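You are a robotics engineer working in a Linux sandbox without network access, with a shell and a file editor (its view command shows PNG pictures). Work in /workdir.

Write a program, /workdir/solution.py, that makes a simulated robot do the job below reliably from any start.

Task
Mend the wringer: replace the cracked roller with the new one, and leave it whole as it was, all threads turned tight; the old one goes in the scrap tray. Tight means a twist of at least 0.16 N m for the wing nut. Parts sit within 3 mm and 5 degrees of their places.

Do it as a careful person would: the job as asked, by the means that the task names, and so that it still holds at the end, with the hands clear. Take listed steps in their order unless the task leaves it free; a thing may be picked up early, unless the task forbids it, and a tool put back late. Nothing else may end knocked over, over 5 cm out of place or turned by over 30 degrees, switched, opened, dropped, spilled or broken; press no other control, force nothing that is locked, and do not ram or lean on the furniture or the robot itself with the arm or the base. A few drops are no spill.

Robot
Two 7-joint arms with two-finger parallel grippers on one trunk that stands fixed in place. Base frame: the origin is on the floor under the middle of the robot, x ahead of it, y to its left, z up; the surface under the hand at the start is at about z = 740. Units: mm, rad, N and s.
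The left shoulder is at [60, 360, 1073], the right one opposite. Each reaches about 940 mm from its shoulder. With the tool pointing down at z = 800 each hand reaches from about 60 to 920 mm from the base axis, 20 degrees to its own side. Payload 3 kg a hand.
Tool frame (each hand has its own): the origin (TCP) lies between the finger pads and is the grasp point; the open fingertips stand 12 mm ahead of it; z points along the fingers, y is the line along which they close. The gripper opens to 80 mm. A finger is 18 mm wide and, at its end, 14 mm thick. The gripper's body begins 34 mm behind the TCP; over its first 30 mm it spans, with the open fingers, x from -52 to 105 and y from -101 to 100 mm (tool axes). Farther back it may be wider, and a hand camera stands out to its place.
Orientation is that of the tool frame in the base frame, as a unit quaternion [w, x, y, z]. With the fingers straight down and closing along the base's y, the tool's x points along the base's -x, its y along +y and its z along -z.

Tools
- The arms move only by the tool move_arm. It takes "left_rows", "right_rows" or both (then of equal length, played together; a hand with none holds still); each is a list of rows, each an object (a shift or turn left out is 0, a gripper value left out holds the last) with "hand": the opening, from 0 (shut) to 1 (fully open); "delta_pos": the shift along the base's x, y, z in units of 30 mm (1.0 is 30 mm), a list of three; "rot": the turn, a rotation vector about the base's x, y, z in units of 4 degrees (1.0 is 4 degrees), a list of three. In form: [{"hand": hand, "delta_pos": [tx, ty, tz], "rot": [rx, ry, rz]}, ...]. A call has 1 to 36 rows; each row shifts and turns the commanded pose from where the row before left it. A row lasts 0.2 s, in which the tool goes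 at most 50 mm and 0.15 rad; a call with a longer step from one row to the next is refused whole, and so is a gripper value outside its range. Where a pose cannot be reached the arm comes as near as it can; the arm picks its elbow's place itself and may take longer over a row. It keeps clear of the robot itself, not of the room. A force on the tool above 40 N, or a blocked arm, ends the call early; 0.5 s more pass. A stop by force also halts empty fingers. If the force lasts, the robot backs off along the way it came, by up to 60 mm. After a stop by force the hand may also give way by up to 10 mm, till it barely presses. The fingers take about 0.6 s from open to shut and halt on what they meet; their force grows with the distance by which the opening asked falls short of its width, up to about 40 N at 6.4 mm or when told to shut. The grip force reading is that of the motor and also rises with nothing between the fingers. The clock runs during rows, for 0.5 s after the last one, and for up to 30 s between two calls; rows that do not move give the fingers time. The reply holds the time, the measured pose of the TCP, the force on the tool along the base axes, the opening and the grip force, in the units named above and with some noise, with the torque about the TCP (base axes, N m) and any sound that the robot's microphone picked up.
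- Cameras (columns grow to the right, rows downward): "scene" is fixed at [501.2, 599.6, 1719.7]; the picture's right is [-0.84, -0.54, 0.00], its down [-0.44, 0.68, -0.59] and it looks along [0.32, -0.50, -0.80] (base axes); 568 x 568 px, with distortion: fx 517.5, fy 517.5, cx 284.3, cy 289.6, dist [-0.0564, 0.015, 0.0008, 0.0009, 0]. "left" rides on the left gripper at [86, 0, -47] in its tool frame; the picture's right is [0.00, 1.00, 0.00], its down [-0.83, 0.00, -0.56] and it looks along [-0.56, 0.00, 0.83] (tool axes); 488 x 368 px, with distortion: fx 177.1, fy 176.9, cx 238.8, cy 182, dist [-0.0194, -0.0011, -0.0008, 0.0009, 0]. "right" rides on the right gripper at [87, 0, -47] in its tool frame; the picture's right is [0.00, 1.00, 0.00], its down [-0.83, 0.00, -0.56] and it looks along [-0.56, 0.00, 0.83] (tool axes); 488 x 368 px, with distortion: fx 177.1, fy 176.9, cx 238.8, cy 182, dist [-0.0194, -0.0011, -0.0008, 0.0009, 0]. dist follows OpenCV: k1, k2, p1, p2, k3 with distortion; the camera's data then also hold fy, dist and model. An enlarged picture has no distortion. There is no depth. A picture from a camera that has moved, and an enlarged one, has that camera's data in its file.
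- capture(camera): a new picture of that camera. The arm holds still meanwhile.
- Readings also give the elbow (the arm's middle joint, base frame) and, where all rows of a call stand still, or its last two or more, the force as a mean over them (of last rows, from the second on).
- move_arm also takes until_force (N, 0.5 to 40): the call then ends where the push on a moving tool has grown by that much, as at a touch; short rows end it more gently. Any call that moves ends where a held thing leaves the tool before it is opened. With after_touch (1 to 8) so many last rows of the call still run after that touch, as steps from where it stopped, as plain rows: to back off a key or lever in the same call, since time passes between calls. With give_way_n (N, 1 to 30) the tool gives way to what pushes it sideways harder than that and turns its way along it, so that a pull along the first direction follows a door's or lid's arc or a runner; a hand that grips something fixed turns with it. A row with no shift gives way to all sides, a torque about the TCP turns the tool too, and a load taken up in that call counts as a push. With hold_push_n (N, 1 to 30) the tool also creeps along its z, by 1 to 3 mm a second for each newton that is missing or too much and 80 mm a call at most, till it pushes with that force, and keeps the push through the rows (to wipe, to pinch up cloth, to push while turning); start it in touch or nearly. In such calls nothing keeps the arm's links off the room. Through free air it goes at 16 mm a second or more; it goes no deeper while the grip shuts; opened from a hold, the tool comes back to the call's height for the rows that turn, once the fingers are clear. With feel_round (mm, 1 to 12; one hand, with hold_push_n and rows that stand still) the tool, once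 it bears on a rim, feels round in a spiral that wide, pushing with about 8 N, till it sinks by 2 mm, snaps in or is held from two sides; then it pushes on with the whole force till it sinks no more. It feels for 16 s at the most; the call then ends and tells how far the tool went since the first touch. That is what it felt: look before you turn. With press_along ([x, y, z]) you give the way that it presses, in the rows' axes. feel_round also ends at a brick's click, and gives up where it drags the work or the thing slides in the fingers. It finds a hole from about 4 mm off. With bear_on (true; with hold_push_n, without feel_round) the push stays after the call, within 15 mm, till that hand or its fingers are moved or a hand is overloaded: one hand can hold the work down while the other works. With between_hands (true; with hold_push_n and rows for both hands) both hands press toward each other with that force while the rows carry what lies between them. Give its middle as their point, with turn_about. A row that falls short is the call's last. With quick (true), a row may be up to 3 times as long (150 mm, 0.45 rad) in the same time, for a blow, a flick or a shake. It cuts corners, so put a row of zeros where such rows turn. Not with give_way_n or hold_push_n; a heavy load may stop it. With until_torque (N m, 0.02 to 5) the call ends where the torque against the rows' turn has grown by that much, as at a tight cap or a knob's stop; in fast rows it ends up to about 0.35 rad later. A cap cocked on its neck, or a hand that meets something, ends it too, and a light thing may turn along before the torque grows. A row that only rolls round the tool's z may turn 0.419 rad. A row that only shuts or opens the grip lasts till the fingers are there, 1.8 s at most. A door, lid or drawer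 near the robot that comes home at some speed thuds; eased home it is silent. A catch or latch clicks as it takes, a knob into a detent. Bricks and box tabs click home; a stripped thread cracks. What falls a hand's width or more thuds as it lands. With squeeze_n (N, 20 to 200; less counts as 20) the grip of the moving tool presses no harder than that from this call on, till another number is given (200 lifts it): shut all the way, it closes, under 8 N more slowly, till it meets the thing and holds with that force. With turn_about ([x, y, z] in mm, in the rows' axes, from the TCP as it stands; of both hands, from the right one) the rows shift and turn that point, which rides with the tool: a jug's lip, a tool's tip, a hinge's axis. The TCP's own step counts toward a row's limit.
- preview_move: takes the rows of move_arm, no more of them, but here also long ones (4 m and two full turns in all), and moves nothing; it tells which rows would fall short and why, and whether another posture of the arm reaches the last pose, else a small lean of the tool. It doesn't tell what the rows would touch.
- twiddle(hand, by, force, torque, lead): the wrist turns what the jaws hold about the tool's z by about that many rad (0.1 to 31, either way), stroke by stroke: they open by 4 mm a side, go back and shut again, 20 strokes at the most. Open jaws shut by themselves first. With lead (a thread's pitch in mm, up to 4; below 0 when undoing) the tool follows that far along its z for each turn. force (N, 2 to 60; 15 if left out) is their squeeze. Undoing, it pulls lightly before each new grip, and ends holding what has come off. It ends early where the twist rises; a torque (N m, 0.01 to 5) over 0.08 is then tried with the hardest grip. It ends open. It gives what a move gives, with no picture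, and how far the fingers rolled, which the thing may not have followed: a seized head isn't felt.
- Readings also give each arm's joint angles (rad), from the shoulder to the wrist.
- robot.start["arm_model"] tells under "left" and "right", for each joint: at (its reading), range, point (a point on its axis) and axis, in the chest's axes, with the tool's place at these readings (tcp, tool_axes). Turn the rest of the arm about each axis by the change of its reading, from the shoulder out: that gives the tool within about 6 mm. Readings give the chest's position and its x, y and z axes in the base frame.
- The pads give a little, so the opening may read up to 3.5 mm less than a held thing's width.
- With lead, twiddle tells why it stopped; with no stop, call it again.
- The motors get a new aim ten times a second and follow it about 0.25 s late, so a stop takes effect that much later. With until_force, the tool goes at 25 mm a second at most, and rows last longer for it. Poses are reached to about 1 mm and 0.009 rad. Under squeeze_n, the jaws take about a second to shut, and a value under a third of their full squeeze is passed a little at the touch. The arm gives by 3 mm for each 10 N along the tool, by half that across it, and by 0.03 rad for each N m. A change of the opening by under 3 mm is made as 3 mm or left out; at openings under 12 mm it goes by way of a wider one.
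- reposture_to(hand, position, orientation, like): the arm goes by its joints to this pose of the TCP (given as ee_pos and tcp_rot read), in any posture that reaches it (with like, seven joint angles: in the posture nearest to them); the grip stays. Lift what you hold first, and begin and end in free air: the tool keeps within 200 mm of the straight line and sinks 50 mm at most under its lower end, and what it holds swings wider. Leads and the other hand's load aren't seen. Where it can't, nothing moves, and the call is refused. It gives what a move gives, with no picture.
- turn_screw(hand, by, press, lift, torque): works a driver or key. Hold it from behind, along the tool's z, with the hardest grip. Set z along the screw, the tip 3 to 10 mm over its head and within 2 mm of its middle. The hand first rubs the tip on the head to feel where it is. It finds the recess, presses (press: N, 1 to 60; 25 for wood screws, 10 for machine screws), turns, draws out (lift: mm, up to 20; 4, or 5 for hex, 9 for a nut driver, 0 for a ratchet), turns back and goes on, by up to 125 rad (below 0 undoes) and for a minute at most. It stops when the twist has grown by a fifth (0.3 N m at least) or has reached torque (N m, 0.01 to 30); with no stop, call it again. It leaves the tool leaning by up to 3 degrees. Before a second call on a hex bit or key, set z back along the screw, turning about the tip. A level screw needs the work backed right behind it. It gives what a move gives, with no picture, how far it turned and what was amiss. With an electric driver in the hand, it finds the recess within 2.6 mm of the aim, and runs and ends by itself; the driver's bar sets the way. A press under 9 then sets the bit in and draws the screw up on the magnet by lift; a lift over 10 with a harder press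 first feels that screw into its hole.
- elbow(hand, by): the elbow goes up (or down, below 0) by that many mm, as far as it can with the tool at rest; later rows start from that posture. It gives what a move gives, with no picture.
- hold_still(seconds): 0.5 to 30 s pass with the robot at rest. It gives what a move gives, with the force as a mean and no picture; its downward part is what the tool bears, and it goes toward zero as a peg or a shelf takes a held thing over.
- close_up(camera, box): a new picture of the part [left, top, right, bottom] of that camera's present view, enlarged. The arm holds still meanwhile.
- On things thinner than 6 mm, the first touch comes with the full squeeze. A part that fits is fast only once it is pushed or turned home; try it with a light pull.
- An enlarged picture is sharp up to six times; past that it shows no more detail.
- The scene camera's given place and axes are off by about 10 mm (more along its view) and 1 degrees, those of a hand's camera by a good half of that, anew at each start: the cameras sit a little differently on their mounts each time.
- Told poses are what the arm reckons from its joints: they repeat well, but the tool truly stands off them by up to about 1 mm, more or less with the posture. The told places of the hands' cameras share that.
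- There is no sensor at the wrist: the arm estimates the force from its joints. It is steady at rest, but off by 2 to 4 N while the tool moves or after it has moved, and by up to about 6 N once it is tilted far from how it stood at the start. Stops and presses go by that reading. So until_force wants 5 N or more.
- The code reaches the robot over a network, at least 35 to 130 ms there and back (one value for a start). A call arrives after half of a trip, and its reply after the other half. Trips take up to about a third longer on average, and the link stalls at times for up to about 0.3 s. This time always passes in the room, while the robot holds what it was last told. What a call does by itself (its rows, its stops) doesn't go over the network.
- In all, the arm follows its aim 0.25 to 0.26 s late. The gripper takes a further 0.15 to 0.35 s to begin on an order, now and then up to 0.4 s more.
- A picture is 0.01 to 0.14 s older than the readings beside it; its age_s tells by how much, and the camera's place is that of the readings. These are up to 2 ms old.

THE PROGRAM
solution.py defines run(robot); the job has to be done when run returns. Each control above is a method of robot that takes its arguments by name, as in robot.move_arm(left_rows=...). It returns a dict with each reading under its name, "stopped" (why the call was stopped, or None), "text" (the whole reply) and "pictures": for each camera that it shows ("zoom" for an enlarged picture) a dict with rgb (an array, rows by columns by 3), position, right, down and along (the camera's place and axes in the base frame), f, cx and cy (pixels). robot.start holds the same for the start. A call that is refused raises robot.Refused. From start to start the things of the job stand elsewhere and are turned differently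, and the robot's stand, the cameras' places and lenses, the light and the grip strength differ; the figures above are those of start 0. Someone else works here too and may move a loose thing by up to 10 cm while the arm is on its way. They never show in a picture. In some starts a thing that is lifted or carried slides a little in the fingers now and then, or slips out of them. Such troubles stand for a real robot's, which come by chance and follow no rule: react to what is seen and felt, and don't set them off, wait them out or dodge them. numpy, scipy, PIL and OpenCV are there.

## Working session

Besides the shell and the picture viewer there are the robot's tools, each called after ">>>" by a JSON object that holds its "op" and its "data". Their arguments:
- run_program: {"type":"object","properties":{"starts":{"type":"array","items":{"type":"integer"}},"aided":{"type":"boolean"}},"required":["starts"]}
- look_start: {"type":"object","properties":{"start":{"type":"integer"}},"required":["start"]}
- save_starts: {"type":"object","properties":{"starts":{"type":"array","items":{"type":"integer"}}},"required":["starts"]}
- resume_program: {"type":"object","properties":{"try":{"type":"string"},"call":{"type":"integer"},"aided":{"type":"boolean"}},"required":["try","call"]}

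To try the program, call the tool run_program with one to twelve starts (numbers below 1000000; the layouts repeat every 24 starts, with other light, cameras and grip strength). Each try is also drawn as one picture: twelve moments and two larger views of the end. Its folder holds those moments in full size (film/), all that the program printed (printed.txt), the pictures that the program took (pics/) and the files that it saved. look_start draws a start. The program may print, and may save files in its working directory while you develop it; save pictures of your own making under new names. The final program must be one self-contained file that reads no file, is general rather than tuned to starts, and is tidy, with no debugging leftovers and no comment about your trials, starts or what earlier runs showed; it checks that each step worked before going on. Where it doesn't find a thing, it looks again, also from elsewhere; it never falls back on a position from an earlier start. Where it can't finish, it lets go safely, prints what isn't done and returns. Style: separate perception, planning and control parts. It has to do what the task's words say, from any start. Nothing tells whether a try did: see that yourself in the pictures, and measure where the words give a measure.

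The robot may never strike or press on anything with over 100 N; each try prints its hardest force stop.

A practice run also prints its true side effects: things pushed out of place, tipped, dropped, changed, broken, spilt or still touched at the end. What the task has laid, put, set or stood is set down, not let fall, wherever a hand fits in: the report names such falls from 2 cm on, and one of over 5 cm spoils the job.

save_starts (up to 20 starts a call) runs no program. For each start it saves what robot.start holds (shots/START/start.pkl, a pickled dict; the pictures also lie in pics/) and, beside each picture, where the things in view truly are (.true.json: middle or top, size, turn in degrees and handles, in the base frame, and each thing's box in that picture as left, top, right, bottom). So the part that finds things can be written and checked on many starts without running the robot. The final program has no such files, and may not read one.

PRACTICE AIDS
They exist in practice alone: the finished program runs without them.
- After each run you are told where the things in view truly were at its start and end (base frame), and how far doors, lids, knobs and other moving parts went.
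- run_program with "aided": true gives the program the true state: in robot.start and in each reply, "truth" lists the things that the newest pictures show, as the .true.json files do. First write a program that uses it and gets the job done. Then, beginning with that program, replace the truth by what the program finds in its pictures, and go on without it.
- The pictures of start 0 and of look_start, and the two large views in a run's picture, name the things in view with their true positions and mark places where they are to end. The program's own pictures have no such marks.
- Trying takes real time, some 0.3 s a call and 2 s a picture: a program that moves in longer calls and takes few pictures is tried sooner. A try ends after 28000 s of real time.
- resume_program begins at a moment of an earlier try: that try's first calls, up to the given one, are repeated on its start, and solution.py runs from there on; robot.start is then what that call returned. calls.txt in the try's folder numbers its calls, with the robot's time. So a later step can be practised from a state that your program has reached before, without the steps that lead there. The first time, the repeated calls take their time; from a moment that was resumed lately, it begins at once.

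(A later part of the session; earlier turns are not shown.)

```bash
cd /workdir && cat src/5_control.py; cat harness.py build.py
```

```text
# ======================================================================================
# Control
# ======================================================================================

ROW_MM, ROW_DEGREES, MOST_ROWS, FULL_OPENING = 30.0, 4.0, 36, 80.0


class Robot:
    """The robot's tools, its newest readings and its two arms."""

    def __init__(self, tools):
        self.tools, self.readings = tools, dict(tools.start)
        self.left, self.right = Arm(self, "left"), Arm(self, "right")
        self.arms = (self.left, self.right)

    def call(self, tool, **arguments):
        try:
            reply = getattr(self.tools, tool)(**arguments)
        except self.tools.Refused as refusal:
            raise Setback(f"{tool} was refused: {refusal}") from refusal
        self.readings.update(reply)
        return reply

    def other(self, arm):
        return self.right if arm is self.left else self.left

    def scene(self):
        return View(self.call("capture", camera="scene")["pictures"]["scene"], Mount())


class Arm:
    """One arm with its fingers, its camera and the part that it carries.

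    `aim` is the pose that it is commanded to, and `grip` the pose of its load in the tool.
    """

    def __init__(self, robot, name):
        self.robot, self.name = robot, name
        start = robot.readings
        shoulder = start["chest position"] + start["arm_model"][name]["point"][0] @ np.array(start["chest axes"])
        self.reach = Reach(shoulder)
        picture = start["pictures"][name]
        self.lens = View(picture, Mount())
        self.told_camera = inverse(self.pose) @ self.lens.told
        self.aim = self.pose
        self.load = self.hold = self.grip = None

    def reading(self, key):
        return np.array(self.robot.readings[f"{self.name}_{key}"], float)

    @property
    def pose(self):
        return make_pose(self.reading("ee_pos"), Rotation.from_quat(np.roll(self.reading("tcp_rot"), -1)).as_matrix())

    @property
    def gap(self):
        return float(self.reading("finger_gap"))

    @property
    def camera(self):
        """The camera's true pose in the tool."""
        return self.told_camera @ self.lens.mount.pose

    def hand(self):
        return Thing(hand_shape(round(self.gap)), self.pose)

    def look(self, points=None):
        """A picture from this hand, enlarged round the points if there are any."""
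        pixels = []
        if points is not None:
            self.lens.told = self.pose @ self.told_camera
            pixels, inside = self.lens.project(points)
            pixels = pixels[inside]
        if len(pixels):
            half = np.maximum(0.55 * np.ptp(pixels, axis=0) + 8, self.lens.size / 11)
            middle = (pixels.min(0) + pixels.max(0)) / 2
            corners = np.clip([middle - half, middle + half], 0, self.lens.size)
            picture = self.robot.call("close_up", camera=self.name, box=corners.astype(int).ravel().tolist())
        else:
            picture = self.robot.call("capture", camera=self.name)
        hands = [Thing(hand_front(round(self.gap) + 2), self.pose), self.robot.other(self).hand()]
        return View(next(iter(picture["pictures"].values())), self.lens.mount, hands)

    def rows(self, poses):
        rows = [{"delta_pos": ((place_of(after) - place_of(before)) / ROW_MM).tolist(),
                 "rot": (to_twist(after @ inverse(before))[3:] / ROW_DEGREES).tolist()}
                for before, after in itertools.pairwise([self.aim, *poses])]
        return {f"{self.name}_rows": rows}

    def can_follow(self, stops):
        preview = self.robot.call("preview_move", **self.rows(self.reach.path([self.aim, *stops], 150, 30)))
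        return "would meet" not in preview["text"]

    def play(self, poses, **until):
        """Goes through poses, one in each row; tells whether the force or torque in `until` ended that."""
        for first in range(0, len(poses), MOST_ROWS):
            part = poses[first:first + MOST_ROWS]
            stopped = self.robot.call("move_arm", **self.rows(part), **until)["stopped"]
            strayed = separation(self.pose, part[-1]) > 9
            self.aim = self.pose if stopped or strayed else part[-1]
            for arm in self.robot.arms:
                arm.follow_load()
            if stopped and until and "asked" in stopped:
                return True
            if stopped or strayed:
                raise Setback(stopped or f"the {self.name} hand fell short")
        return False

    def follow_load(self):
        part = self.load
        if part:
            part.pose = self.pose @ self.grip
            if self.gap < 2:
                self.load, part.lost = None, True
                raise Setback(f"the {part.name} slipped out of the fingers")

    def move(self, *stops, step=40.0):
        """Moves through free air, which also shows how far the arm stands off its aim."""
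        self.play([*self.reach.path([self.aim, *stops], step, min(step, 8)), stops[-1]])
        self.aim = blend(self.aim, self.pose, 0.4)

    def feel(self, target, force=7.0):
        """Moves slowly; tells whether a touch ended the move."""
        return self.play(self.reach.line(self.aim, target, 4, 4), until_force=force)

    def rise(self, height):
        self.move(raised(self.aim, height), step=20)

    def roll(self, angle, pitch=0.0, step=23.0, **until):
        """Turns the tool about its own axis, counter-clockwise from above, along a thread."""
        angles = np.linspace(0, angle, int(np.ceil(abs(angle) / step)) + 1)[1:]
        return self.play([backed(self.aim, pitch * each / 360) @ turn(Z, -each) for each in angles], **until)

    def set_fingers(self, opening):
        self.robot.call("move_arm", **{f"{self.name}_rows": [{"hand": opening / FULL_OPENING}]})

    def open(self, opening):
        self.load = None
        if abs(self.gap - opening) > 3:
            self.set_fingers(opening)

    def close(self, width):
        """Shuts the fingers; tells whether they met something of that width."""
        self.set_fingers(0)
        return -4.5 < self.gap - width < 3

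    def is_anchored(self):
        """Tugs gently at what the fingers hold; tells whether that kept the hand down."""
        aim, height = self.aim, self.pose[2, 3]
        self.play(2 * [raised(aim, 4)])
        if self.pose[2, 3] > height + 2.5:
            return False
        self.play([aim])
        return True

    def twist_felt(self):
        """The torque about the vertical, at rest."""
        self.robot.call("hold_still", seconds=0.5)
        return self.reading("ft_torque")[2]


# ---- development harness (not part of the final program) ----
import sys, pickle, time, traceback, os
from PIL import Image
np.set_printoptions(precision=1,suppress=True,linewidth=200)
RESUME=None
_S={'calls':0,'pic':0,'truth':{}}
def _f(p): return f"[{p[0,3]:.1f} {p[1,3]:.1f} {p[2,3]:.1f}|{heading(p):.1f} p{np.degrees(np.arcsin(p[2,0])):.1f} r{np.degrees(np.arcsin(p[2,1])):.1f}]"
def _overlay(v,things,scenery):
    im=np.clip(np.exp(v.colours)-30,0,255).astype(np.uint8)
    for e in visible_edges([v],things,scenery):
        s=e.spreads(.3); o,c=e.match(s)
        for p,oo,cc,ss in zip(e.pixels,o,c,s):
            cv2.circle(im,tuple(map(int,np.round(p*16))),12,(0,255,255) if cc>0 and abs(oo)<ss else (255,0,255),-1,cv2.LINE_AA,4)
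    return im[::-1,::-1]
_call=Robot.call
def _logcall(self,tool,**a):
    r=_call(self,tool,**a); _S['calls']+=1
    for t in r.get('truth') or []: _S['truth'].setdefault(t['name'],{})[t['centre'][1]>_S.get('y0',0) if t['name']=='wing nut' else 0]=t
    if tool=='move_arm':
        h='left' if 'left_rows' in a else 'right'; arm=getattr(self,h); ex=''
        for ln in r['text'].split('\n'):
            if 'sound' in ln or 'heard' in ln or 'reach' in ln: ex+=' !!'+ln[:110]
        print(f"  .{_S['calls']} t{r['time_s']:.0f} {h[0]} n{len(a[h+'_rows'])} {place_of(arm.pose)} y{tool_yaw(arm.pose):.1f} F{arm.reading('force')} Tz{arm.reading('ft_torque')[2]:.2f} g{arm.gap} j7={arm.reading('joint angles')[6]:.2f} {(r['stopped'] or '')[:150]}{ex}")
    if tool=='preview_move' and ('short' in r['text'] or _S.get('pv',0)<1): _S['pv']=1; print('  preview',[k for k in r if k!='text'],r['text'][:330].replace('\n',' '))
    if tool=='hold_still': print('  . still',r['left_ft_torque'][2],r['right_ft_torque'][2])
    return r
Robot.call=_logcall
_bf=best_fit
def best_fit(views,shape,guesses,leeway,scenery=()):
    t0=time.process_time(); p,q=_bf(views,shape,guesses,leeway,scenery); _S['pic']+=1; n=_S['pic']
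    name={id(k.shape):nm for nm,k in (('roller',NEW_ROLLER),('yoke',YOKE),('bar',BAR),('nut',NUT),('tray',TRAY),('rack',RACK))}.get(id(shape),'wringer')
    who=sys._getframe(1).f_code.co_name; who=sys._getframe(3).f_code.co_name if who=='match' else who
    if p is not None:
        print(f"  fit{n} {who} {name} q={q:.2f} {_f(p)} from {_f(guesses[0])} n{len(guesses)} {time.process_time()-t0:.1f}s")
        if who not in('calibrate','fit_spotted','first_look') or q<0.6 and name=='wringer':
            Image.fromarray(np.concatenate([_overlay(v,[Thing(shape,p)],scenery) for v in views],1)).save(f'fit{n}.jpg',quality=90)
            def light(v):
                w=object.__new__(View); w.__dict__.update(v.__dict__); w.colours=v.colours.astype(np.float16); w.hands=[(t.shape.prisms,t.pose) for t in v.hands]; w.mount=v.mount.pose; return w.__dict__
            pickle.dump(([light(v) for v in views],name,guesses,leeway,[(t.shape.prisms,t.pose) for t in scenery],p,q),open(f'fit{n}.pkl','wb'))
    return p,q
_cal=calibrate
def calibrate(views,wringer,mount):
    q=_cal(views,wringer,mount); print(f'CAL q={q:.2f}',_f(wringer.pose),np.round(to_twist(mount.pose),2).tolist()); return q
def _state(job):
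    w=job.world
    return dict(calls=_S['calls'],poses=[t.pose for t in _all(w)],table=w.table and w.table.__dict__,mounts=[a.lens.mount.pose for a in job.robot.arms],
                studs=[job.studs.get(n) for n in w.nuts],start=_S['start'],kept=w.kept_free)
def _all(w): return [w.frame,*w.built_in,w.new_roller,w.tray,w.rack]
_persist=Job.persist
def _logpersist(self,name,step,part):
    k=_S['k']=_S.get('k',-1)+1
    if RESUME and k<RESUME[1]: return
    if STOP and k>=STOP: return
    print(f"STEP {k} {name} call {_S['calls']} t={self.robot.readings['time_s']}")
    if k: pickle.dump(_state(self),open(f'state{k}.pkl','wb'))
    _persist(self,name,step,part)
    _S['y0']=self.world.frame.pose[1,3]
    if part is not None:
        nm='wing nut' if part.kind is NUT else part.name
        print('   done',_f(part.pose),'truth',[(t['centre'],t['yaw'],t['tilt']) for t in _S['truth'].get(nm,{}).values()])
Job.persist=_logpersist
STOP=None
def run(robot):
    out=sys.stdout; sys.stdout=open('log.txt','w',buffering=1)
    try:
        if RESUME:
            st=pickle.load(open(f'/workdir/runs/{RESUME[0]}/state{RESUME[1]}.pkl','rb')); now=dict(robot.start)
            class P:
                start=st['start']
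                def __getattr__(s,k): return getattr(robot,k)
            job=Job(P()); job.robot.readings.update(now); _S['calls']=st['calls']; _S['start']=st['start']
            for t,p in zip(_all(job.world),st['poses']): t.pose=p
            job.world.table=object.__new__(TableTop); job.world.table.__dict__.update(st['table'])
            for a,m in zip(job.robot.arms,st['mounts']): a.lens.mount.pose=m
            for a in job.robot.arms: a.aim=a.pose
            job.world.kept_free=st.get('kept',[])
            job.studs={n:s for n,s in zip(job.world.nuts,st['studs']) if s is not None}
        else:
            _S['start']=dict(robot.start); job=Job(robot)
        job.run()
    except Exception:
        traceback.print_exc(file=sys.stdout); print('CRASH')
    sys.stdout=out
    for ln in open('log.txt'):
        if ln.startswith(('Setback','Stopped','The ','CRASH')): print(ln.rstrip()[:200])
import sys,glob
s=''.join(open(f).read() for f in sorted(glob.glob('/workdir/src/[0-9]*.py')))
a=sys.argv[1:]
if a[:1]!=['final']:
    h=open('/workdir/harness.py').read()
    for x in a:
        k,v=x.split('=')
        if k=='resume':
            d,n=v.split(':'); h=h.replace('RESUME=None',f'RESUME=({d!r},{n})')
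            import pickle; print('resume at call',pickle.load(open(f'/workdir/runs/{d}/state{n}.pkl','rb'))['calls'])
        if k=='stop': h=h.replace('STOP=None',f'STOP={v}')
    s+=h
open('/workdir/solution.py','w').write(s); compile(s,'solution.py','exec'); print(len(s.split('\n')),'lines')
```

```bash
cd /workdir && sed -n 1,330p src/6_job.py
```

```text
# ======================================================================================
# The job
# ======================================================================================

ATTEMPTS = 6
TIGHT_TORQUE = 0.5
NUT_OPENING = 54

# How far a pose may be off: in mm along a part, across it and upward, and in degrees about these
SPOTTED = (7, 7, 2), (1, 2, 5)
SIGHTED = (4, 4, 4), (4, 3, 3)
KNOWN = (3, 3, 0.5), (0.4, 0.4, 2)
KNOWN_BUT_LEVEL = (3, 3, 2), (1, 1.5, 2)
SEATED = (1, 1, 0.3), (0.3, 0.2, 0.4)


class Job:
    def __init__(self, tools):
        self.robot, self.world = Robot(tools), World()
        team = []
        team += [Planner(arm.reach, self.world, team) for arm in self.robot.arms]
        self.planners = dict(zip(self.robot.arms, team))
        self.studs = {}
        self.misses = []

    def steps(self):
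        world = self.world
        return [("find the wringer", self.survey, None),
                *((f"take off the {part.name}", self.take_off, part) for part in world.built_in[:4]),
                ("put the cracked roller in the scrap tray", self.scrap, world.old_roller),
                *((f"fit the {part.name}", self.fit, part) for part in (world.new_roller, world.yoke, world.bar)),
                *((f"screw on the {nut.name}", self.screw_on, nut) for nut in world.nuts),
                *((f"tighten the {nut.name}", self.tighten, nut) for nut in (*world.nuts, world.nuts[0])),
                ("check the work", self.check, None)]

    def run(self):
        steps = self.steps()
        for index, (name, step, part) in enumerate(steps):
            try:
                self.persist(name, step, part)
            except Failure as failure:
                self.let_go()
                print(f"Stopped: {failure}. Not done: {'; '.join(name for name, *_ in steps[index:])}.")
                return
        print("The wringer is mended.")

    def persist(self, name, step, part):
        self.misses = []
        for _ in range(ATTEMPTS):
            try:
                return step(part) if part else step()
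            except Setback as setback:
                print(f"Setback ({name}): {setback}.")
                self.back_off()
        raise Failure(f"could not {name}")

    def back_off(self):
        for arm in self.robot.arms:
            try:
                if not arm.load and arm.gap < 50:
                    arm.open(NUT_OPENING)
                if arm.pose[2, 3] < self.world.table_height + 230:
                    arm.move(raised(arm.aim, 30) if arm.load else backed(arm.aim, 45), step=15)
            except Setback as setback:
                print(f"Setback (backing off): {setback}.")

    def let_go(self):
        for arm in sorted(self.robot.arms, key=lambda arm: arm.load is not None):
            try:
                if arm.load:
                    self.park(arm)
                self.send_home(arm)
            except (Setback, Failure) as trouble:
                print(f"The {arm.name} hand could not withdraw: {trouble}.")

    # Moving about

    def nearest_arm(self, place):
        """Of the arms with an empty hand, the one that is nearer to a place."""
        return min(self.robot.arms, key=lambda arm: (bool(arm.load), np.linalg.norm(place - arm.reach.shoulder)))

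    def surroundings(self, arm):
        """What moves with a hand, and what it has to keep clear of."""
        movers = [(arm.hand().shape, np.eye(4))] + ([(arm.load.shape, arm.grip)] if arm.load else [])
        return movers, [*self.world.things(arm.load), self.robot.other(arm).hand()]

    def way_to(self, arm, target):
        return self.planners[arm].route(arm.aim, target, *self.surroundings(arm))

    def travel(self, arm, target):
        stops = self.way_to(arm, target)
        if stops is None:
            raise Setback(f"no clear way for the {arm.name} hand")
        arm.move(*stops, step=25 if arm.load else 42)

    def send_home(self, arm):
        if separation(arm.pose, arm.reach.home) > 10:
            self.travel(arm, arm.reach.home)

    def view_from(self, arm, target, wish, points=None):
        """Brings the camera to look at a point; None if it cannot get there."""
        barred = []
        for _ in range(6):
            tool = self.planners[arm].viewpoint(arm.camera, target, wish, *self.surroundings(arm), barred)
            if tool is None:
                break
            stops = self.way_to(arm, tool)
            if stops and arm.can_follow(stops):
                arm.move(*stops, step=25 if arm.load else 42)
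                return arm.look(points)
            barred.append(tool)
        return None

    # Finding things

    def survey(self):
        world, wringer = self.world, Thing(self.world.whole_wringer(), None)
        wide = self.first_look(wringer)
        world.set_wringer(wringer.pose)
        found = []
        for arm in self.robot.arms:
            self.calibrate_camera(arm, wringer)
            found.append(wringer.pose)
            self.send_home(arm)
            wide.append(arm.look())
        world.set_wringer(blend(*found, 0.5))
        world.table = TableTop(wide, world.frame)
        for part in (world.new_roller, world.tray, world.rack):
            fits = [self.fit_spotted(view, part, place_of(view.pose) + 150 * X, 380) for view in wide]
            pose, quality = max(fits, key=lambda fit: fit[1])
            if quality > GOOD_SUPPORT + 0.1:
                part.pose = pose
        for part in (world.new_roller, world.tray):
            if part.pose is None:
                self.search(part)
        world.kept_free = self.planners[self.nearest_arm(place_of(world.new_roller.pose))].regrasp_places()

    def first_look(self, wringer):
        """Looks from high up till the wringer is found; gives the pictures."""
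        views = []
        for x, y, tilt in ((610, 280, 8), (560, 200, 0), (640, 380, 12)):
            for arm in self.robot.arms:
                arm.move(shift(x, arm.reach.side * y, 1130) @ turn(Y, tilt) @ DOWN)
                views.append(arm.look())
            guesses = spot_wringer(views) + spot_wringer([*views, self.robot.scene()])
            fits = [best_fit([view], wringer.shape, guesses, freedom((12, 15, 8), (0.5, 0.5, 2.5)))
                    for view in views[-2:]]
            pose, quality = max(fits, key=lambda fit: fit[1])
            if quality > GOOD_SUPPORT + 0.05:
                wringer.pose = shift(*pose[:2, 3], TABLE_HEIGHT) @ turn(Z, heading(pose))
                return views
        raise Failure("the wringer is nowhere in sight")

    def calibrate_camera(self, arm, wringer):
        side, views = arm.reach.side, []
        self.send_home(self.robot.other(arm))
        for azimuth, dip, along in ((50, 56, 115), (0, 34, -20), (-20, 62, 115), (-90, 38, 115),
                                    (-130, 66, 20), (-175, 56, 115)):
            target = transform(wringer.pose, (side * along, 0, 130))
            near = wringer.points()[np.linalg.norm(wringer.points() - target, axis=1) < 170]
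            views.append(self.view_from(arm, target, (side * azimuth, dip, 220), near))
        if calibrate([view for view in views if view], wringer, arm.lens.mount) < 0.7:
            raise Setback(f"the {arm.name} camera does not agree with itself")

    def fit_spotted(self, view, part, centre, radius):
        scenery = self.world.things(part)
        places = spot(view, part.kind, centre, radius, self.world.table_height, scenery)
        guesses = [place @ part.shape.resting(0) for place in places]
        return best_fit([view], part.shape, guesses, freedom(*SPOTTED), scenery)

    def match(self, views, part, guesses, doubt):
        """The best fit of a part from some guesses, and its support."""
        leeway = level_freedom(guesses[0], *doubt)
        if part.kind is NUT:
            leeway[5] = 10
        return best_fit(views, part.shape, guesses, leeway, self.world.things(part))

    def refit(self, views, part, guesses, doubt):
        """Takes a part's pose from views, if its outline is there; tells whether it was."""
        pose, quality = self.match(views, part, guesses, doubt)
        if quality > GOOD_SUPPORT:
            part.pose, part.lost = pose, False
        return quality > GOOD_SUPPORT

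    def confirm(self, arm, part):
        """Looks whether a part is still about where it was, and refines its pose."""
        doubt = SEATED if self.world.is_seated(part) else KNOWN_BUT_LEVEL if part.kind.round else KNOWN
        part.lost = not self.refit([arm.look(part.points())], part, [part.pose], doubt)
        return not part.lost

    def search(self, part):
        """Looks for a part round its last place, and then all over the table."""
        world = self.world
        places = [place_of(world.frame.pose) + (-40, y, 0) for y in (330, -330, 0)]
        if part.pose is not None:
            places = 2 * [np.r_[part.pose[:2, 3], world.table_height]] + places
        for place, azimuth in zip(2 * places, itertools.cycle((0, -80))):
            arm = self.nearest_arm(place)
            if not self.robot.other(arm).load:
                self.send_home(self.robot.other(arm))
            view = self.view_from(arm, place, (arm.reach.side * azimuth, 64, 330))
            fits = self.sightings(arm, view, part, place) if view else []
            if any(self.verify(arm, part, *fit) for fit in fits[:2]):
                return
        raise Failure(f"the {part.name} is nowhere in sight")

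    def sightings(self, arm, view, part, place):
        """The poses that a part may have in a view, each with an enlarged picture, the likeliest first."""
        world, kind = self.world, part.kind
        headings = range(0, 360, 30) if kind is NUT else (0, 180)
        candidates = [[[where @ turn(Z, angle) @ kind.shape.resting(roll) for angle in headings if roll or angle < 180]
                       for roll in kind.rests]
                      for where in spot(view, kind, place, 260, world.table_height, world.things(part))]
        if part.seat is not None and separation(world.seat_of(part), part.pose) < 200:
            candidates.append([world.destinations(part), [world.seat_of(part)]])
        fits = []
        for attitudes in candidates:
            close = arm.look(Thing(part.shape, attitudes[-1][0]).points())
            pose, quality = max((self.match([close], part, guesses, SPOTTED) for guesses in attitudes),
                                key=lambda fit: fit[1])
            fits.append((quality, pose, close))
        return [fit[1:] for fit in sorted(fits, key=lambda fit: -fit[0]) if fit[0] > GOOD_SUPPORT]

    def verify(self, arm, part, pose, first):
        """Looks at a sighting from another side too; tells whether the part is there."""
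        azimuth = tool_yaw(arm.pose) + arm.reach.side * (70 if arm.reach.twist(arm.pose) < 0 else -70)
        second = self.view_from(arm, place_of(pose), (azimuth, 58, 160 + part.shape.radius),
                                Thing(part.shape, pose).points())
        return self.refit([first, second] if second else [first], part, [pose], SIGHTED)

    # Picking and placing

    def holder(self, part):
        return next((arm for arm in self.robot.arms if arm.load is part), None)

    def approach(self, part, to_deliver):
        """Brings the better hand over a part, and looks; gives the arm and its hold."""
        for _ in range(4):
            if part.lost:
                self.search(part)
            plans = {arm: self.planners[arm].grasp(part, to_deliver, self.misses) for arm in self.robot.arms}
            arm = min(plans, key=lambda arm: plans[arm][0] + 0.05 * abs(part.pose[1, 3] - arm.reach.shoulder[1]))
            cost, hold, pose = plans[arm]
            if cost == np.inf:
                part.lost = True
                raise Setback(f"no hand can take the {part.name} as it lies")
            self.send_home(self.robot.other(arm))
            arm.open(hold.opening)
            self.travel(arm, backed(pose @ hold.pose, LOOK_BACK))
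            part.pose = pose
            if self.confirm(arm, part) and separation(part.pose, pose) < 6:
                return arm, hold
        raise Setback(f"the {part.name} does not stay where it is seen")

    def close_on(self, arm, part, tool, width):
        """Brings the open hand round a part, and grips it. Fingers that go low feel for the table."""
        play = arm.hand().shape.bottom(tool) - self.world.table_height
        arm.move(backed(tool, 32), step=15)
        if arm.feel(raised(tool, -play - 3.5) if play < 2 else tool):
            if arm.pose[2, 3] > tool[2, 3] + 3:
                self.misses.append(tool)
                raise Setback(f"the fingers met something beside the {part.name}")
            arm.move(shift(*tool[:2, 3] - arm.aim[:2, 3], 0.8) @ arm.aim)
        if not arm.close(width):
            part.lost = True
            raise Setback(f"the fingers missed the {part.name}")

    def slide_clear(self, arm, part, hold):
        """Slides a part along the table by its end, to where its middle can be gripped."""
        planner = self.planners[arm]
        way = planner.slide(part, part.pose @ hold.pose, hold.opening, planner.clear_slides(part))[1]
        if way is not None:
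            start, part.lost = place_of(arm.pose), True
            arm.feel(shift(*way) @ raised(arm.aim, 1.5), 12)
            part.pose = shift(*(place_of(arm.pose) - start)[:2]) @ part.pose
        self.release(arm)
        self.confirm(arm, part)

    def pick(self, part, to_deliver):
        """Takes a part and lifts it clear; gives the arm that holds it."""
        for _ in range(3):
            arm, hold = self.approach(part, to_deliver)
            self.close_on(arm, part, part.pose @ hold.pose, hold.width)
            if hold.lifts:
                break
            self.slide_clear(arm, part, hold)
        else:
            raise Setback(f"the {part.name} does not come clear")
        arm.load, arm.hold, arm.grip = part, hold, inverse(arm.pose) @ part.pose
        arm.grip[1, 3] = inverse(hold.pose)[1, 3]
        height = 25 if self.world.is_aside(part) else part.kind.entry + 18
        if arm.feel(raised(arm.aim, height), 25):
            arm.open(hold.opening)
            part.lost = True
            raise Setback(f"the {part.name} is stuck")
        self.inspect_grip(arm)
        return arm

    def inspect_grip(self, arm):
        """Measures how the load lies in the fingers; tells whether it could be made out."""
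        part = arm.load
        view = arm.look(part.points())
        tool = view.told @ inverse(arm.told_camera)
        part.pose = tool @ arm.grip
        if part.kind is NUT:
            guesses = [part.pose @ turn(Z, angle) for angle in (0, 25, -25)]
            leeway = freedom((1.5, 1, 2), (2, 4, 10))
        else:
            guesses = [tool @ turn(Y, angle) @ arm.grip for angle in (0, 6, -6, 14, -14)]
            leeway = freedom((0.1, 0.5, 2), (0.5, 3, 0.5))
        pose, quality = best_fit([view], part.shape, guesses, leeway, self.world.things(part))
        if quality < GOOD_SUPPORT:
            return False
        if part.kind is not NUT:
            pose = pose @ shift((inverse(pose) @ tool)[0, 3] - inverse(arm.grip)[0, 3])
        change = to_twist(inverse(part.pose) @ pose)
        if part.kind is NUT or abs(change[2]) > 2 or abs(change[4]) > 2:
            part.pose, arm.grip = pose, inverse(tool) @ pose
        return True

    def hover(self, arm, goal, height):
        """Carries the load to a height above a goal; tells whether it is seen to lie well in the fingers."""
        self.travel(arm, raised(goal, height) @ inverse(arm.grip))
        seen = self.inspect_grip(arm)
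        arm.move(raised(goal, height) @ inverse(arm.grip), step=15)
        return seen

    def lower(self, arm, goal, force=7.0):
```

```bash
cd /workdir && sed -n '331,$p' src/6_job.py
```

```text
        """Lowers the load till it bears on something; gives its height above the goal."""
        if not arm.feel(raised(goal, -10) @ inverse(arm.grip), force):
            return -np.inf
        return arm.load.pose[2, 3] - goal[2, 3]

    @staticmethod
    def release(arm):
        arm.open(round(arm.gap + 12))
        arm.move(backed(arm.aim, 25), backed(arm.aim, LOOK_BACK), step=20)

    def park(self, arm):
        """Sets the load down on the table, upright if the hand allows it."""
        part, planner, opening = arm.load, self.planners[arm], round(arm.gap + 12)
        goal = planner.parking(part, arm.grip, opening)[1]
        if goal is None:
            raise Failure(f"no room on the table for the {part.name}")
        self.hover(arm, goal, 30)
        if self.lower(arm, goal) > 8:
            elsewhere = planner.parking(part, arm.grip, opening, [goal])[1]
            if elsewhere is not None:
                goal = elsewhere
                arm.rise(30)
                self.hover(arm, goal, 30)
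                self.lower(arm, goal)
        self.release(arm)
        part.pose = shift(*part.pose[:2, 3], self.world.table_height) @ turn(Z, heading(goal)) @ part.shape.resting(0)
        if (slant(goal) > 5 and not part.kind.round) or not self.confirm(arm, part):
            part.lost = True
            self.search(part)

    def fetch(self, part):
        """Gets a part into a hand that can take it where it is to go; gives that arm and the goal."""
        for _ in range(5):
            arm = self.holder(part) or self.pick(part, to_deliver=True)
            goal = self.planners[arm].arrival(part, arm.grip)[1] if arm.hold.delivers else None
            if goal is not None:
                return arm, goal
            self.park(arm)
        raise Failure(f"no grip on the {part.name} will do")

    def give_up_grip(self, arm, reason):
        self.park(arm)
        raise Setback(reason)

    # The steps

    def take_off(self, part):
        if part.lost:
            self.search(part)
        if self.holder(part):
            self.park(self.holder(part))
        elif part.kind is NUT and self.world.on_stud(part):
            self.park(self.unscrew(part))
        elif not self.world.is_aside(part):
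            self.park(self.pick(part, to_deliver=False))

    def scrap(self, roller):
        world, tray = self.world, self.world.tray
        if roller.lost:
            self.search(roller)
        if not self.holder(roller) and world.in_tray(roller):
            return
        arm, goal = self.fetch(roller)
        view = self.view_from(arm, place_of(tray.pose), (tool_yaw(goal @ inverse(arm.grip)), 56, 250), tray.points())
        if not (view and self.refit([view], tray, [tray.pose], KNOWN)):
            self.search(tray)
            self.send_home(self.robot.other(arm))
        arm, goal = self.fetch(roller)
        self.hover(arm, goal, 40)
        if self.lower(arm, goal) > 14:
            arm.rise(30)
            self.give_up_grip(arm, "the cracked roller came down on the tray's rim")
        self.release(arm)
        for part in (roller, tray):
            if not self.confirm(arm, part):
                self.search(part)
        if not world.in_tray(roller):
            raise Setback("the cracked roller is not in the tray")

    def sight(self, watcher, part, wishes, leeway):
        """Measures from one end of the wringer how a part stands to it; tells whether both were seen."""
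        frame, side, views = self.world.frame, watcher.reach.side, []
        target = transform(frame.pose, (side * 112, 0, 160))
        near = transform(frame.pose, [(side * x, y, z) for x in (30, 160) for y in (-40, 40) for z in (80, 215)])
        for azimuth, dip in wishes:
            view = self.view_from(watcher, target, (heading(frame.pose) - 90 + side * azimuth, dip, 210), near)
            if view:
                view.mount = Mount(view.mount.pose)
                views.append(view)
        if not views:
            return False
        others = self.world.things(part, frame)
        align(views, [frame], {view.mount: freedom(1.5, 0.2) for view in views}, 2, [part, *others])
        pose, quality = best_fit(views, part.shape, [part.pose], leeway, [frame, *others])
        if min(quality, support(views, [frame], [part, *others])) < GOOD_SUPPORT:
            return False
        part.pose = pose
        return True

    def fit(self, part):
        if part.lost:
            self.search(part)
        if not self.holder(part) and self.world.is_seated(part):
            return
        arm, goal = self.fetch(part)
        watcher, wishes = self.robot.other(arm), ((-85, 40), (-25, 36))
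        self.hover(arm, goal, part.kind.entry + 18)
        if not self.sight(watcher, part, wishes, freedom((3, 0.8, 1.5), (0.3, 1, 0.25))):
            self.send_home(watcher)
            self.give_up_grip(arm, f"the {part.name} cannot be made out over the wringer")
        arm.grip = inverse(arm.pose) @ part.pose
        self.insert(arm, goal)
        part.lost = not self.sight(watcher, part, wishes[::-1], freedom(2, (0.5, 1, 0.5)))
        if part.lost or not self.world.is_seated(part):
            raise Setback(f"the {part.name} does not sit in its place")

    def insert(self, arm, goal):
        """Lowers the load into its seat; where it catches on a rim, tries again a little to the side."""
        part, entry = arm.load, arm.load.kind.entry
        for x, y in ((0, 0), (0.8, 0), (-0.8, 0), (0, 0.8), (0, -0.8), (1.5, 0), (-1.5, 0)):
            aim = shift(*self.world.frame.pose[:3, :3] @ (x, y, 0)) @ goal
            arm.move(raised(aim, entry + 4) @ inverse(arm.grip), step=15)
            height = self.lower(arm, aim)
            if 2.5 < height < entry - 20:
                height = self.lower(arm, aim, 10)
            if height < 2.5:
                return self.release(arm)
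            arm.rise(entry + 6 - height)
        raise Setback(f"the {part.name} does not go in")

    # Wing nuts

    def nut_arm(self, nut):
        return next(arm for arm in self.robot.arms if self.planners[arm].serves(nut))

    def nut_height(self, nut):
        return nut.pose[2, 3] - self.world.seat_of(nut)[2, 3]

    def nut_grasp(self, nut, twist):
        """The upright tool pose with this twist on a nut's stud, its fingertips just over the bar."""
        place = shift(*nut.pose[:2, 3], self.world.seat_of(nut)[2, 3] + 3.5)
        return self.nut_arm(nut).reach.twisted(place @ DOWN, twist)

    def take_hold(self, nut, way):
        """Measures a nut on its stud from two sides and grips it for turning one way (1 undoes).

        Gives the angle of the first stroke.
        """
        arm = self.nut_arm(nut)
        sense = way * arm.reach.side
        self.send_home(self.robot.other(arm))
        arm.open(NUT_OPENING)
        self.travel(arm, raised(self.nut_grasp(nut, 90 * sense), 55))
        views = [arm.look(nut.points())]
        arm.roll(-180 * way)
        views.append(arm.look(nut.points()))
        guesses = [nut.pose @ turn(Z, angle) for angle in range(0, 180, 30)]
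        if not self.refit(views, nut, guesses, ((1, 1, 2), (0.3, 0.3, 10))):
            nut.lost = True
            raise Setback(f"the {nut.name} is not seen on its stud")
        self.studs.setdefault(nut, place_of(nut.pose))
        stroke = 50 + (way * (tool_yaw(self.nut_grasp(nut, 90 * sense)) - heading(nut.pose)) - 50) % 180
        self.close_on(arm, nut, self.nut_grasp(nut, (90 - stroke) * sense), NUT.width)
        return stroke

    def stroke(self, nut, angle, step=23.0, **until):
        """Turns the gripped nut along its thread; tells whether the torque in `until` ended that."""
        arm = self.nut_arm(nut)
        start = arm.reach.twist(arm.pose)
        stopped = arm.roll(angle, THREAD_PITCH, step, **until)
        turned = arm.reach.side * (arm.reach.twist(arm.pose) - start)
        nut.pose = nut.pose @ turn(Z, turned) @ shift(z=THREAD_PITCH * turned / 360)
        return stopped

    def regrip(self, nut, way):
        """Opens, goes back half a turn and grips again."""
        arm = self.nut_arm(nut)
        arm.open(NUT_OPENING)
        arm.roll(-180 * way)
        arm.play([self.nut_grasp(nut, -90 * way * arm.reach.side)])
        if not arm.close(NUT.width):
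            nut.lost = True
            raise Setback(f"the fingers missed the {nut.name}")

    def unscrew(self, nut):
        """Undoes a nut till it comes off; gives the arm that holds it."""
        arm, angle = self.nut_arm(nut), self.take_hold(nut, 1)
        while self.nut_height(nut) < NUT.entry + 3:
            self.stroke(nut, angle)
            grip = inverse(arm.pose) @ nut.pose
            if self.nut_height(nut) > NUT.entry - 1.5 and not arm.is_anchored():
                arm.load, arm.hold, arm.grip = nut, Hold(0, inverse(grip), NUT.width, delivers=True), grip
                arm.rise(25)
                self.inspect_grip(arm)
                return arm
            self.regrip(nut, 1)
            angle = 180
        raise Setback(f"the {nut.name} does not come off")

    def start_thread(self, nut):
        """Sets a nut on the tip of its stud and turns it till the thread has caught."""
        arm, _ = self.fetch(nut)
        stud = shift(*self.studs[nut][:2], self.world.seat_of(nut)[2, 3])
        goal = stud @ turn(Z, heading(arm.reach.twisted(stud @ DOWN, 135 * arm.reach.side) @ arm.grip))
        if not self.hover(arm, goal, NUT.entry + 18):
            self.give_up_grip(arm, f"the {nut.name} does not lie well in the fingers")
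        if abs(self.lower(arm, goal, 6) - NUT.entry) > 3:
            raise Setback(f"the {nut.name} is not on the tip of its stud")
        touch = raised(goal, nut.pose[2, 3] - goal[2, 3] - 0.6)
        arm.play([touch @ turn(Z, angle) @ shift(z=THREAD_PITCH * angle / 360) @ inverse(arm.grip)
                  for angle in np.linspace(0, -270, 35)])
        if not arm.is_anchored():
            raise Setback(f"the thread of the {nut.name} did not catch")
        nut.pose = shift(*stud[:2, 3], nut.pose[2, 3]) @ turn(Z, heading(nut.pose))
        arm.open(NUT_OPENING)
        arm.rise(40)

    def screw_on(self, nut):
        """Runs a nut down its stud, almost to the bar."""
        if nut.lost:
            self.search(nut)
        if self.holder(nut) or not self.world.on_stud(nut):
            self.start_thread(nut)
        arm, angle = self.nut_arm(nut), self.take_hold(nut, -1)
        while not self.stroke(nut, -angle, until_torque=TIGHT_TORQUE) and self.nut_height(nut) > 2.6:
            self.regrip(nut, -1)
            angle = 180
        anchored = arm.is_anchored()
        arm.open(NUT_OPENING)
        arm.rise(40)
        if not anchored:
            nut.lost = True
            raise Setback(f"the {nut.name} is not on its thread")

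    def tighten(self, nut):
        """Turns a nut till it resists, and then on by small steps till the twist is there at rest."""
        arm, angle = self.nut_arm(nut), self.take_hold(nut, -1)
        slack = arm.twist_felt()
        while not self.stroke(nut, -angle, 5, until_torque=TIGHT_TORQUE) and self.nut_height(nut) > -3:
            self.regrip(nut, -1)
            angle = 180
        for _ in range(20):
            twist = arm.twist_felt() - slack
            if twist > TIGHT_TORQUE:
                break
            self.stroke(nut, -2)
        arm.open(NUT_OPENING)
        arm.rise(55)
        if self.nut_height(nut) > 1.8 or twist <= TIGHT_TORQUE:
            raise Setback(f"the {nut.name} is not tight yet")

    def check(self):
        for arm in self.robot.arms:
            self.send_home(arm)


def run(robot):
    Job(robot).run()
```

```bash
cd /workdir && cat ed.py dev.py lg.py && sed -n 1,60p t2.py && ls runs | tail -15
```

```text
def sub(f,a,b):
    f={'1':'src/1_geometry.py','2':'src/2_parts.py','3':'src/3_perception.py','4':'src/4_planning.py','5':'src/5_control.py','6':'src/6_job.py'}.get(f,f)
    s=open(f).read(); assert s.count(a)==1,(f,a,s.count(a)); open(f,'w').write(s.replace(a,b))
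def between(f,a,b,new):
    f={'1':'src/1_geometry.py','2':'src/2_parts.py','3':'src/3_perception.py','4':'src/4_planning.py','5':'src/5_control.py','6':'src/6_job.py'}.get(f,f)
    s=open(f).read(); assert s.count(a)==1,(f,a,s.count(a)); i=s.index(a); j=s.index(b,i+1) if b else len(s); open(f,'w').write(s[:i]+new+s[j:])
import pickle, sys, glob, time, json
from PIL import Image
for _f in sorted(glob.glob('/workdir/src/[0-9]*.py')): exec(compile(open(_f).read(),_f,'exec'))
np.set_printoptions(precision=2,suppress=True,linewidth=200)
def tool_of(l,h):
    w,x,y,z=l[h+'_tcp_rot']; return make_pose(l[h+'_ee_pos'],Rotation.from_quat([x,y,z,w]).as_matrix())
def _fing(gap):
    g=gap/2
    return Shape([box((-52,38),(-101,101),(-64,-34))]+[prism([(g+1,12),(g+1,-34),(g+34,-34),(g+30,-14),(g+18,12)],(-10,10),turn(Z,90*s)@turn(X,90)) for s in (1,-1)])
def loadview(f,mount,h):
    d=pickle.load(open(f,'rb')); l=d[2]
    v=View(d[0],mount,[Thing(_fing(l[h+'_finger_gap']),tool_of(l,h))]); v.name=f; v.l=l; v.truth=d[1].get('truth'); return v
def overlay(v,things,scenery=(),sc=1,rot=True):
    im=np.clip(np.exp(v.colours)-30,0,255).astype(np.uint8); im=cv2.resize(im,None,fx=sc,fy=sc,interpolation=cv2.INTER_CUBIC)
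    for e in visible_edges([v],things,scenery):
        s=e.spreads(.3); o,c=e.match(s)
        for p,oo,cc,ss in zip(e.pixels,o,c,s):
            q=np.round(((p+.5)*sc-.5)*16).astype(int)
            cv2.circle(im,tuple(map(int,q)),12,(0,255,255) if cc>0 and abs(oo)<ss else (255,0,255),-1,cv2.LINE_AA,4)
    return np.ascontiguousarray(im[::-1,::-1]) if rot else im
def montage(ims,cols,out):
    h=max(i.shape[0] for i in ims); w=max(i.shape[1] for i in ims); M=np.zeros((h*((len(ims)+cols-1)//cols),w*cols,3),np.uint8)
    for k,i in enumerate(ims): M[h*(k//cols):h*(k//cols)+i.shape[0],w*(k%cols):w*(k%cols)+i.shape[1]]=i
    Image.fromarray(M).save(out)
def layout(s):
    th={}
    for c in ['scene','left','right']:
        for t in json.load(open(f'/workdir/shots/{s%24}/pics/000_{c}.true.json'))['things']: th[t['name']]=t
    return th
def loadfit(run,n):
    vs,name,guesses,leeway,scen,p,q=pickle.load(open(f'/workdir/runs/{run}/fit{n}.pkl','rb')); views=[]
    for d in vs:
        v=object.__new__(View); v.__dict__.update(d); v.colours=v.colours.astype(np.float32); v.hands=[Thing(Shape(a),b) for a,b in v.hands]; v.mount=Mount(v.mount); views.append(v)
    return views,guesses,leeway,[Thing(Shape(a),b) for a,b in scen],p,q
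def F(p): return f"[{p[0,3]:.1f} {p[1,3]:.1f} {p[2,3]:.1f}|{heading(p):.1f} p{np.degrees(np.arcsin(p[2,0])):.1f} t{angle_between(p[:3,2],Z):.1f}]"
import sys,re
# lg.py run from_step to_step [-m] : log between steps (-m: without moves)
d=sys.argv[1]; a=int(sys.argv[2]); b=int(sys.argv[3]); m='-m' in sys.argv
n=[int(x[2:]) for x in sys.argv if x.startswith('-n')]
on=False;k=0
for ln in open(f'/workdir/runs/{d}/log.txt'):
    if ln.startswith('STEP'): on=a<=int(ln.split()[1])<=b
    if on and not (m and ln.startswith('  .') and 'stopped' not in ln and '!!' not in ln):
        ln=re.sub(r'stopped in row (\d+) \(\w+ hand\):',r'STOP\1',ln).replace('; the commanded pose is now the measured one','').replace('the force on the tool changed by as much as was asked','force')
        ln=re.sub(r'\[ +','[',re.sub(' +',' ',ln))
        print(ln.rstrip()[:230]); k+=1
        if n and k>=n[0]: break
# offline planning check on all layouts
exec(open('/workdir/dev.py').read())
class T0(TableTop):
    def __init__(s,c):
        s.grid=level_grid(c,900,740,6); g=s.grid-[c[0],c[1],0]
        s.to_edge=6*cv2.distanceTransform(np.uint8((g[...,0]>-210)&(g[...,0]<300)&(abs(g[...,1])<670)),cv2.DIST_L2,5); s.sides=(c[1]-670,c[1]+670)
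def setup(s):
    L=layout(s); w=World(); c=L['pressure bar']['centre']; w.set_wringer(shift(c[0],c[1],740)@turn(Z,90)); w.table=T0(c)
    t=L['new roller']; w.new_roller.pose=shift(*t['centre'])@turn(Z,t['yaw']); t=L['scrap']; w.tray.pose=shift(*t['top'][:2],740)@turn(Z,t['yaw']); w.rack.pose=shift(c[0]+38,c[1]+318,740)
    team=[]; team+=[Planner(Reach(np.array([60,sg*360.,1073])),w,team) for sg in (1,-1)]
    return w,dict(zip('lr',team)),c
def move(w,P,c,part,deliver):
    out=''
    for _ in range(4):
        pl={h:P[h].grasp(part,deliver) for h in P}; h=min(pl,key=lambda h:pl[h][0]+0.05*abs(part.pose[1,3]-P[h].reach.shoulder[1])); cost,hold,pose=pl[h]
        if hold is None: return out+'NONE '
        g=inverse(hold.pose); out+=f"{h}{cost:.0f}"+(f"[o{g[0,3]:.0f} t{tool_tilt(pose@hold.pose):.0f}]" if hold.cost>0 or tool_tilt(pose@hold.pose)>1 else '')
        if not hold.lifts:
            way=P[h].slide(part,pose@hold.pose,hold.opening,P[h].clear_slides(part))[1]; part.pose=shift(*way)@part.pose; out+=f"~{way[:2].round()}"; continue
        goal=P[h].arrival(part,g)[1] if deliver and hold.delivers else None
        if goal is not None: part.pose=goal; return out+' '
        p=P[h].parking(part,g,hold.opening)[1]
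        if p is None: return out+'NOPARK '
        out+=f"({p[0,3]-c[0]:.0f},{p[1,3]-c[1]:.0f},{heading(p):.0f}"+(f" res{slant(p):.0f} t{tool_tilt(p@hold.pose):.0f})" if slant(p)>1 and not part.kind.round else ')')
        rest=0 if part.kind.round or slant(p)<(40 if part.kind is NUT else 19) else 90
        part.pose=shift(*p[:2,3],740)@turn(Z,heading(p))@part.shape.resting(rest)
        if not deliver: return out+' '
    return out+'LOOP '
if sys.argv[0].endswith('t2.py'):
  for s in map(int,sys.argv[1:]) if sys.argv[1:] else range(24):
    t0=time.time(); w,P,c=setup(s); w.kept_free=P['l'].regrasp_places(); out=f'{s} K{np.round(w.kept_free[0][:2,3]-c[:2])} '
    for part in w.built_in[:4]: out+=move(w,P,c,part,False)
    out+='| '
    for part in (w.old_roller,w.new_roller,w.yoke,w.bar,*w.nuts): out+=move(w,P,c,part,True)
    print(out,'%.0fs'%(time.time()-t0),flush=True)
021_start34
021_start38
021_start45
022_start24
022_start25
022_start29
022_start30
022_start31
022_start32
022_start33
022_start36
022_start41
022_start51
022_start62
022_start69
```

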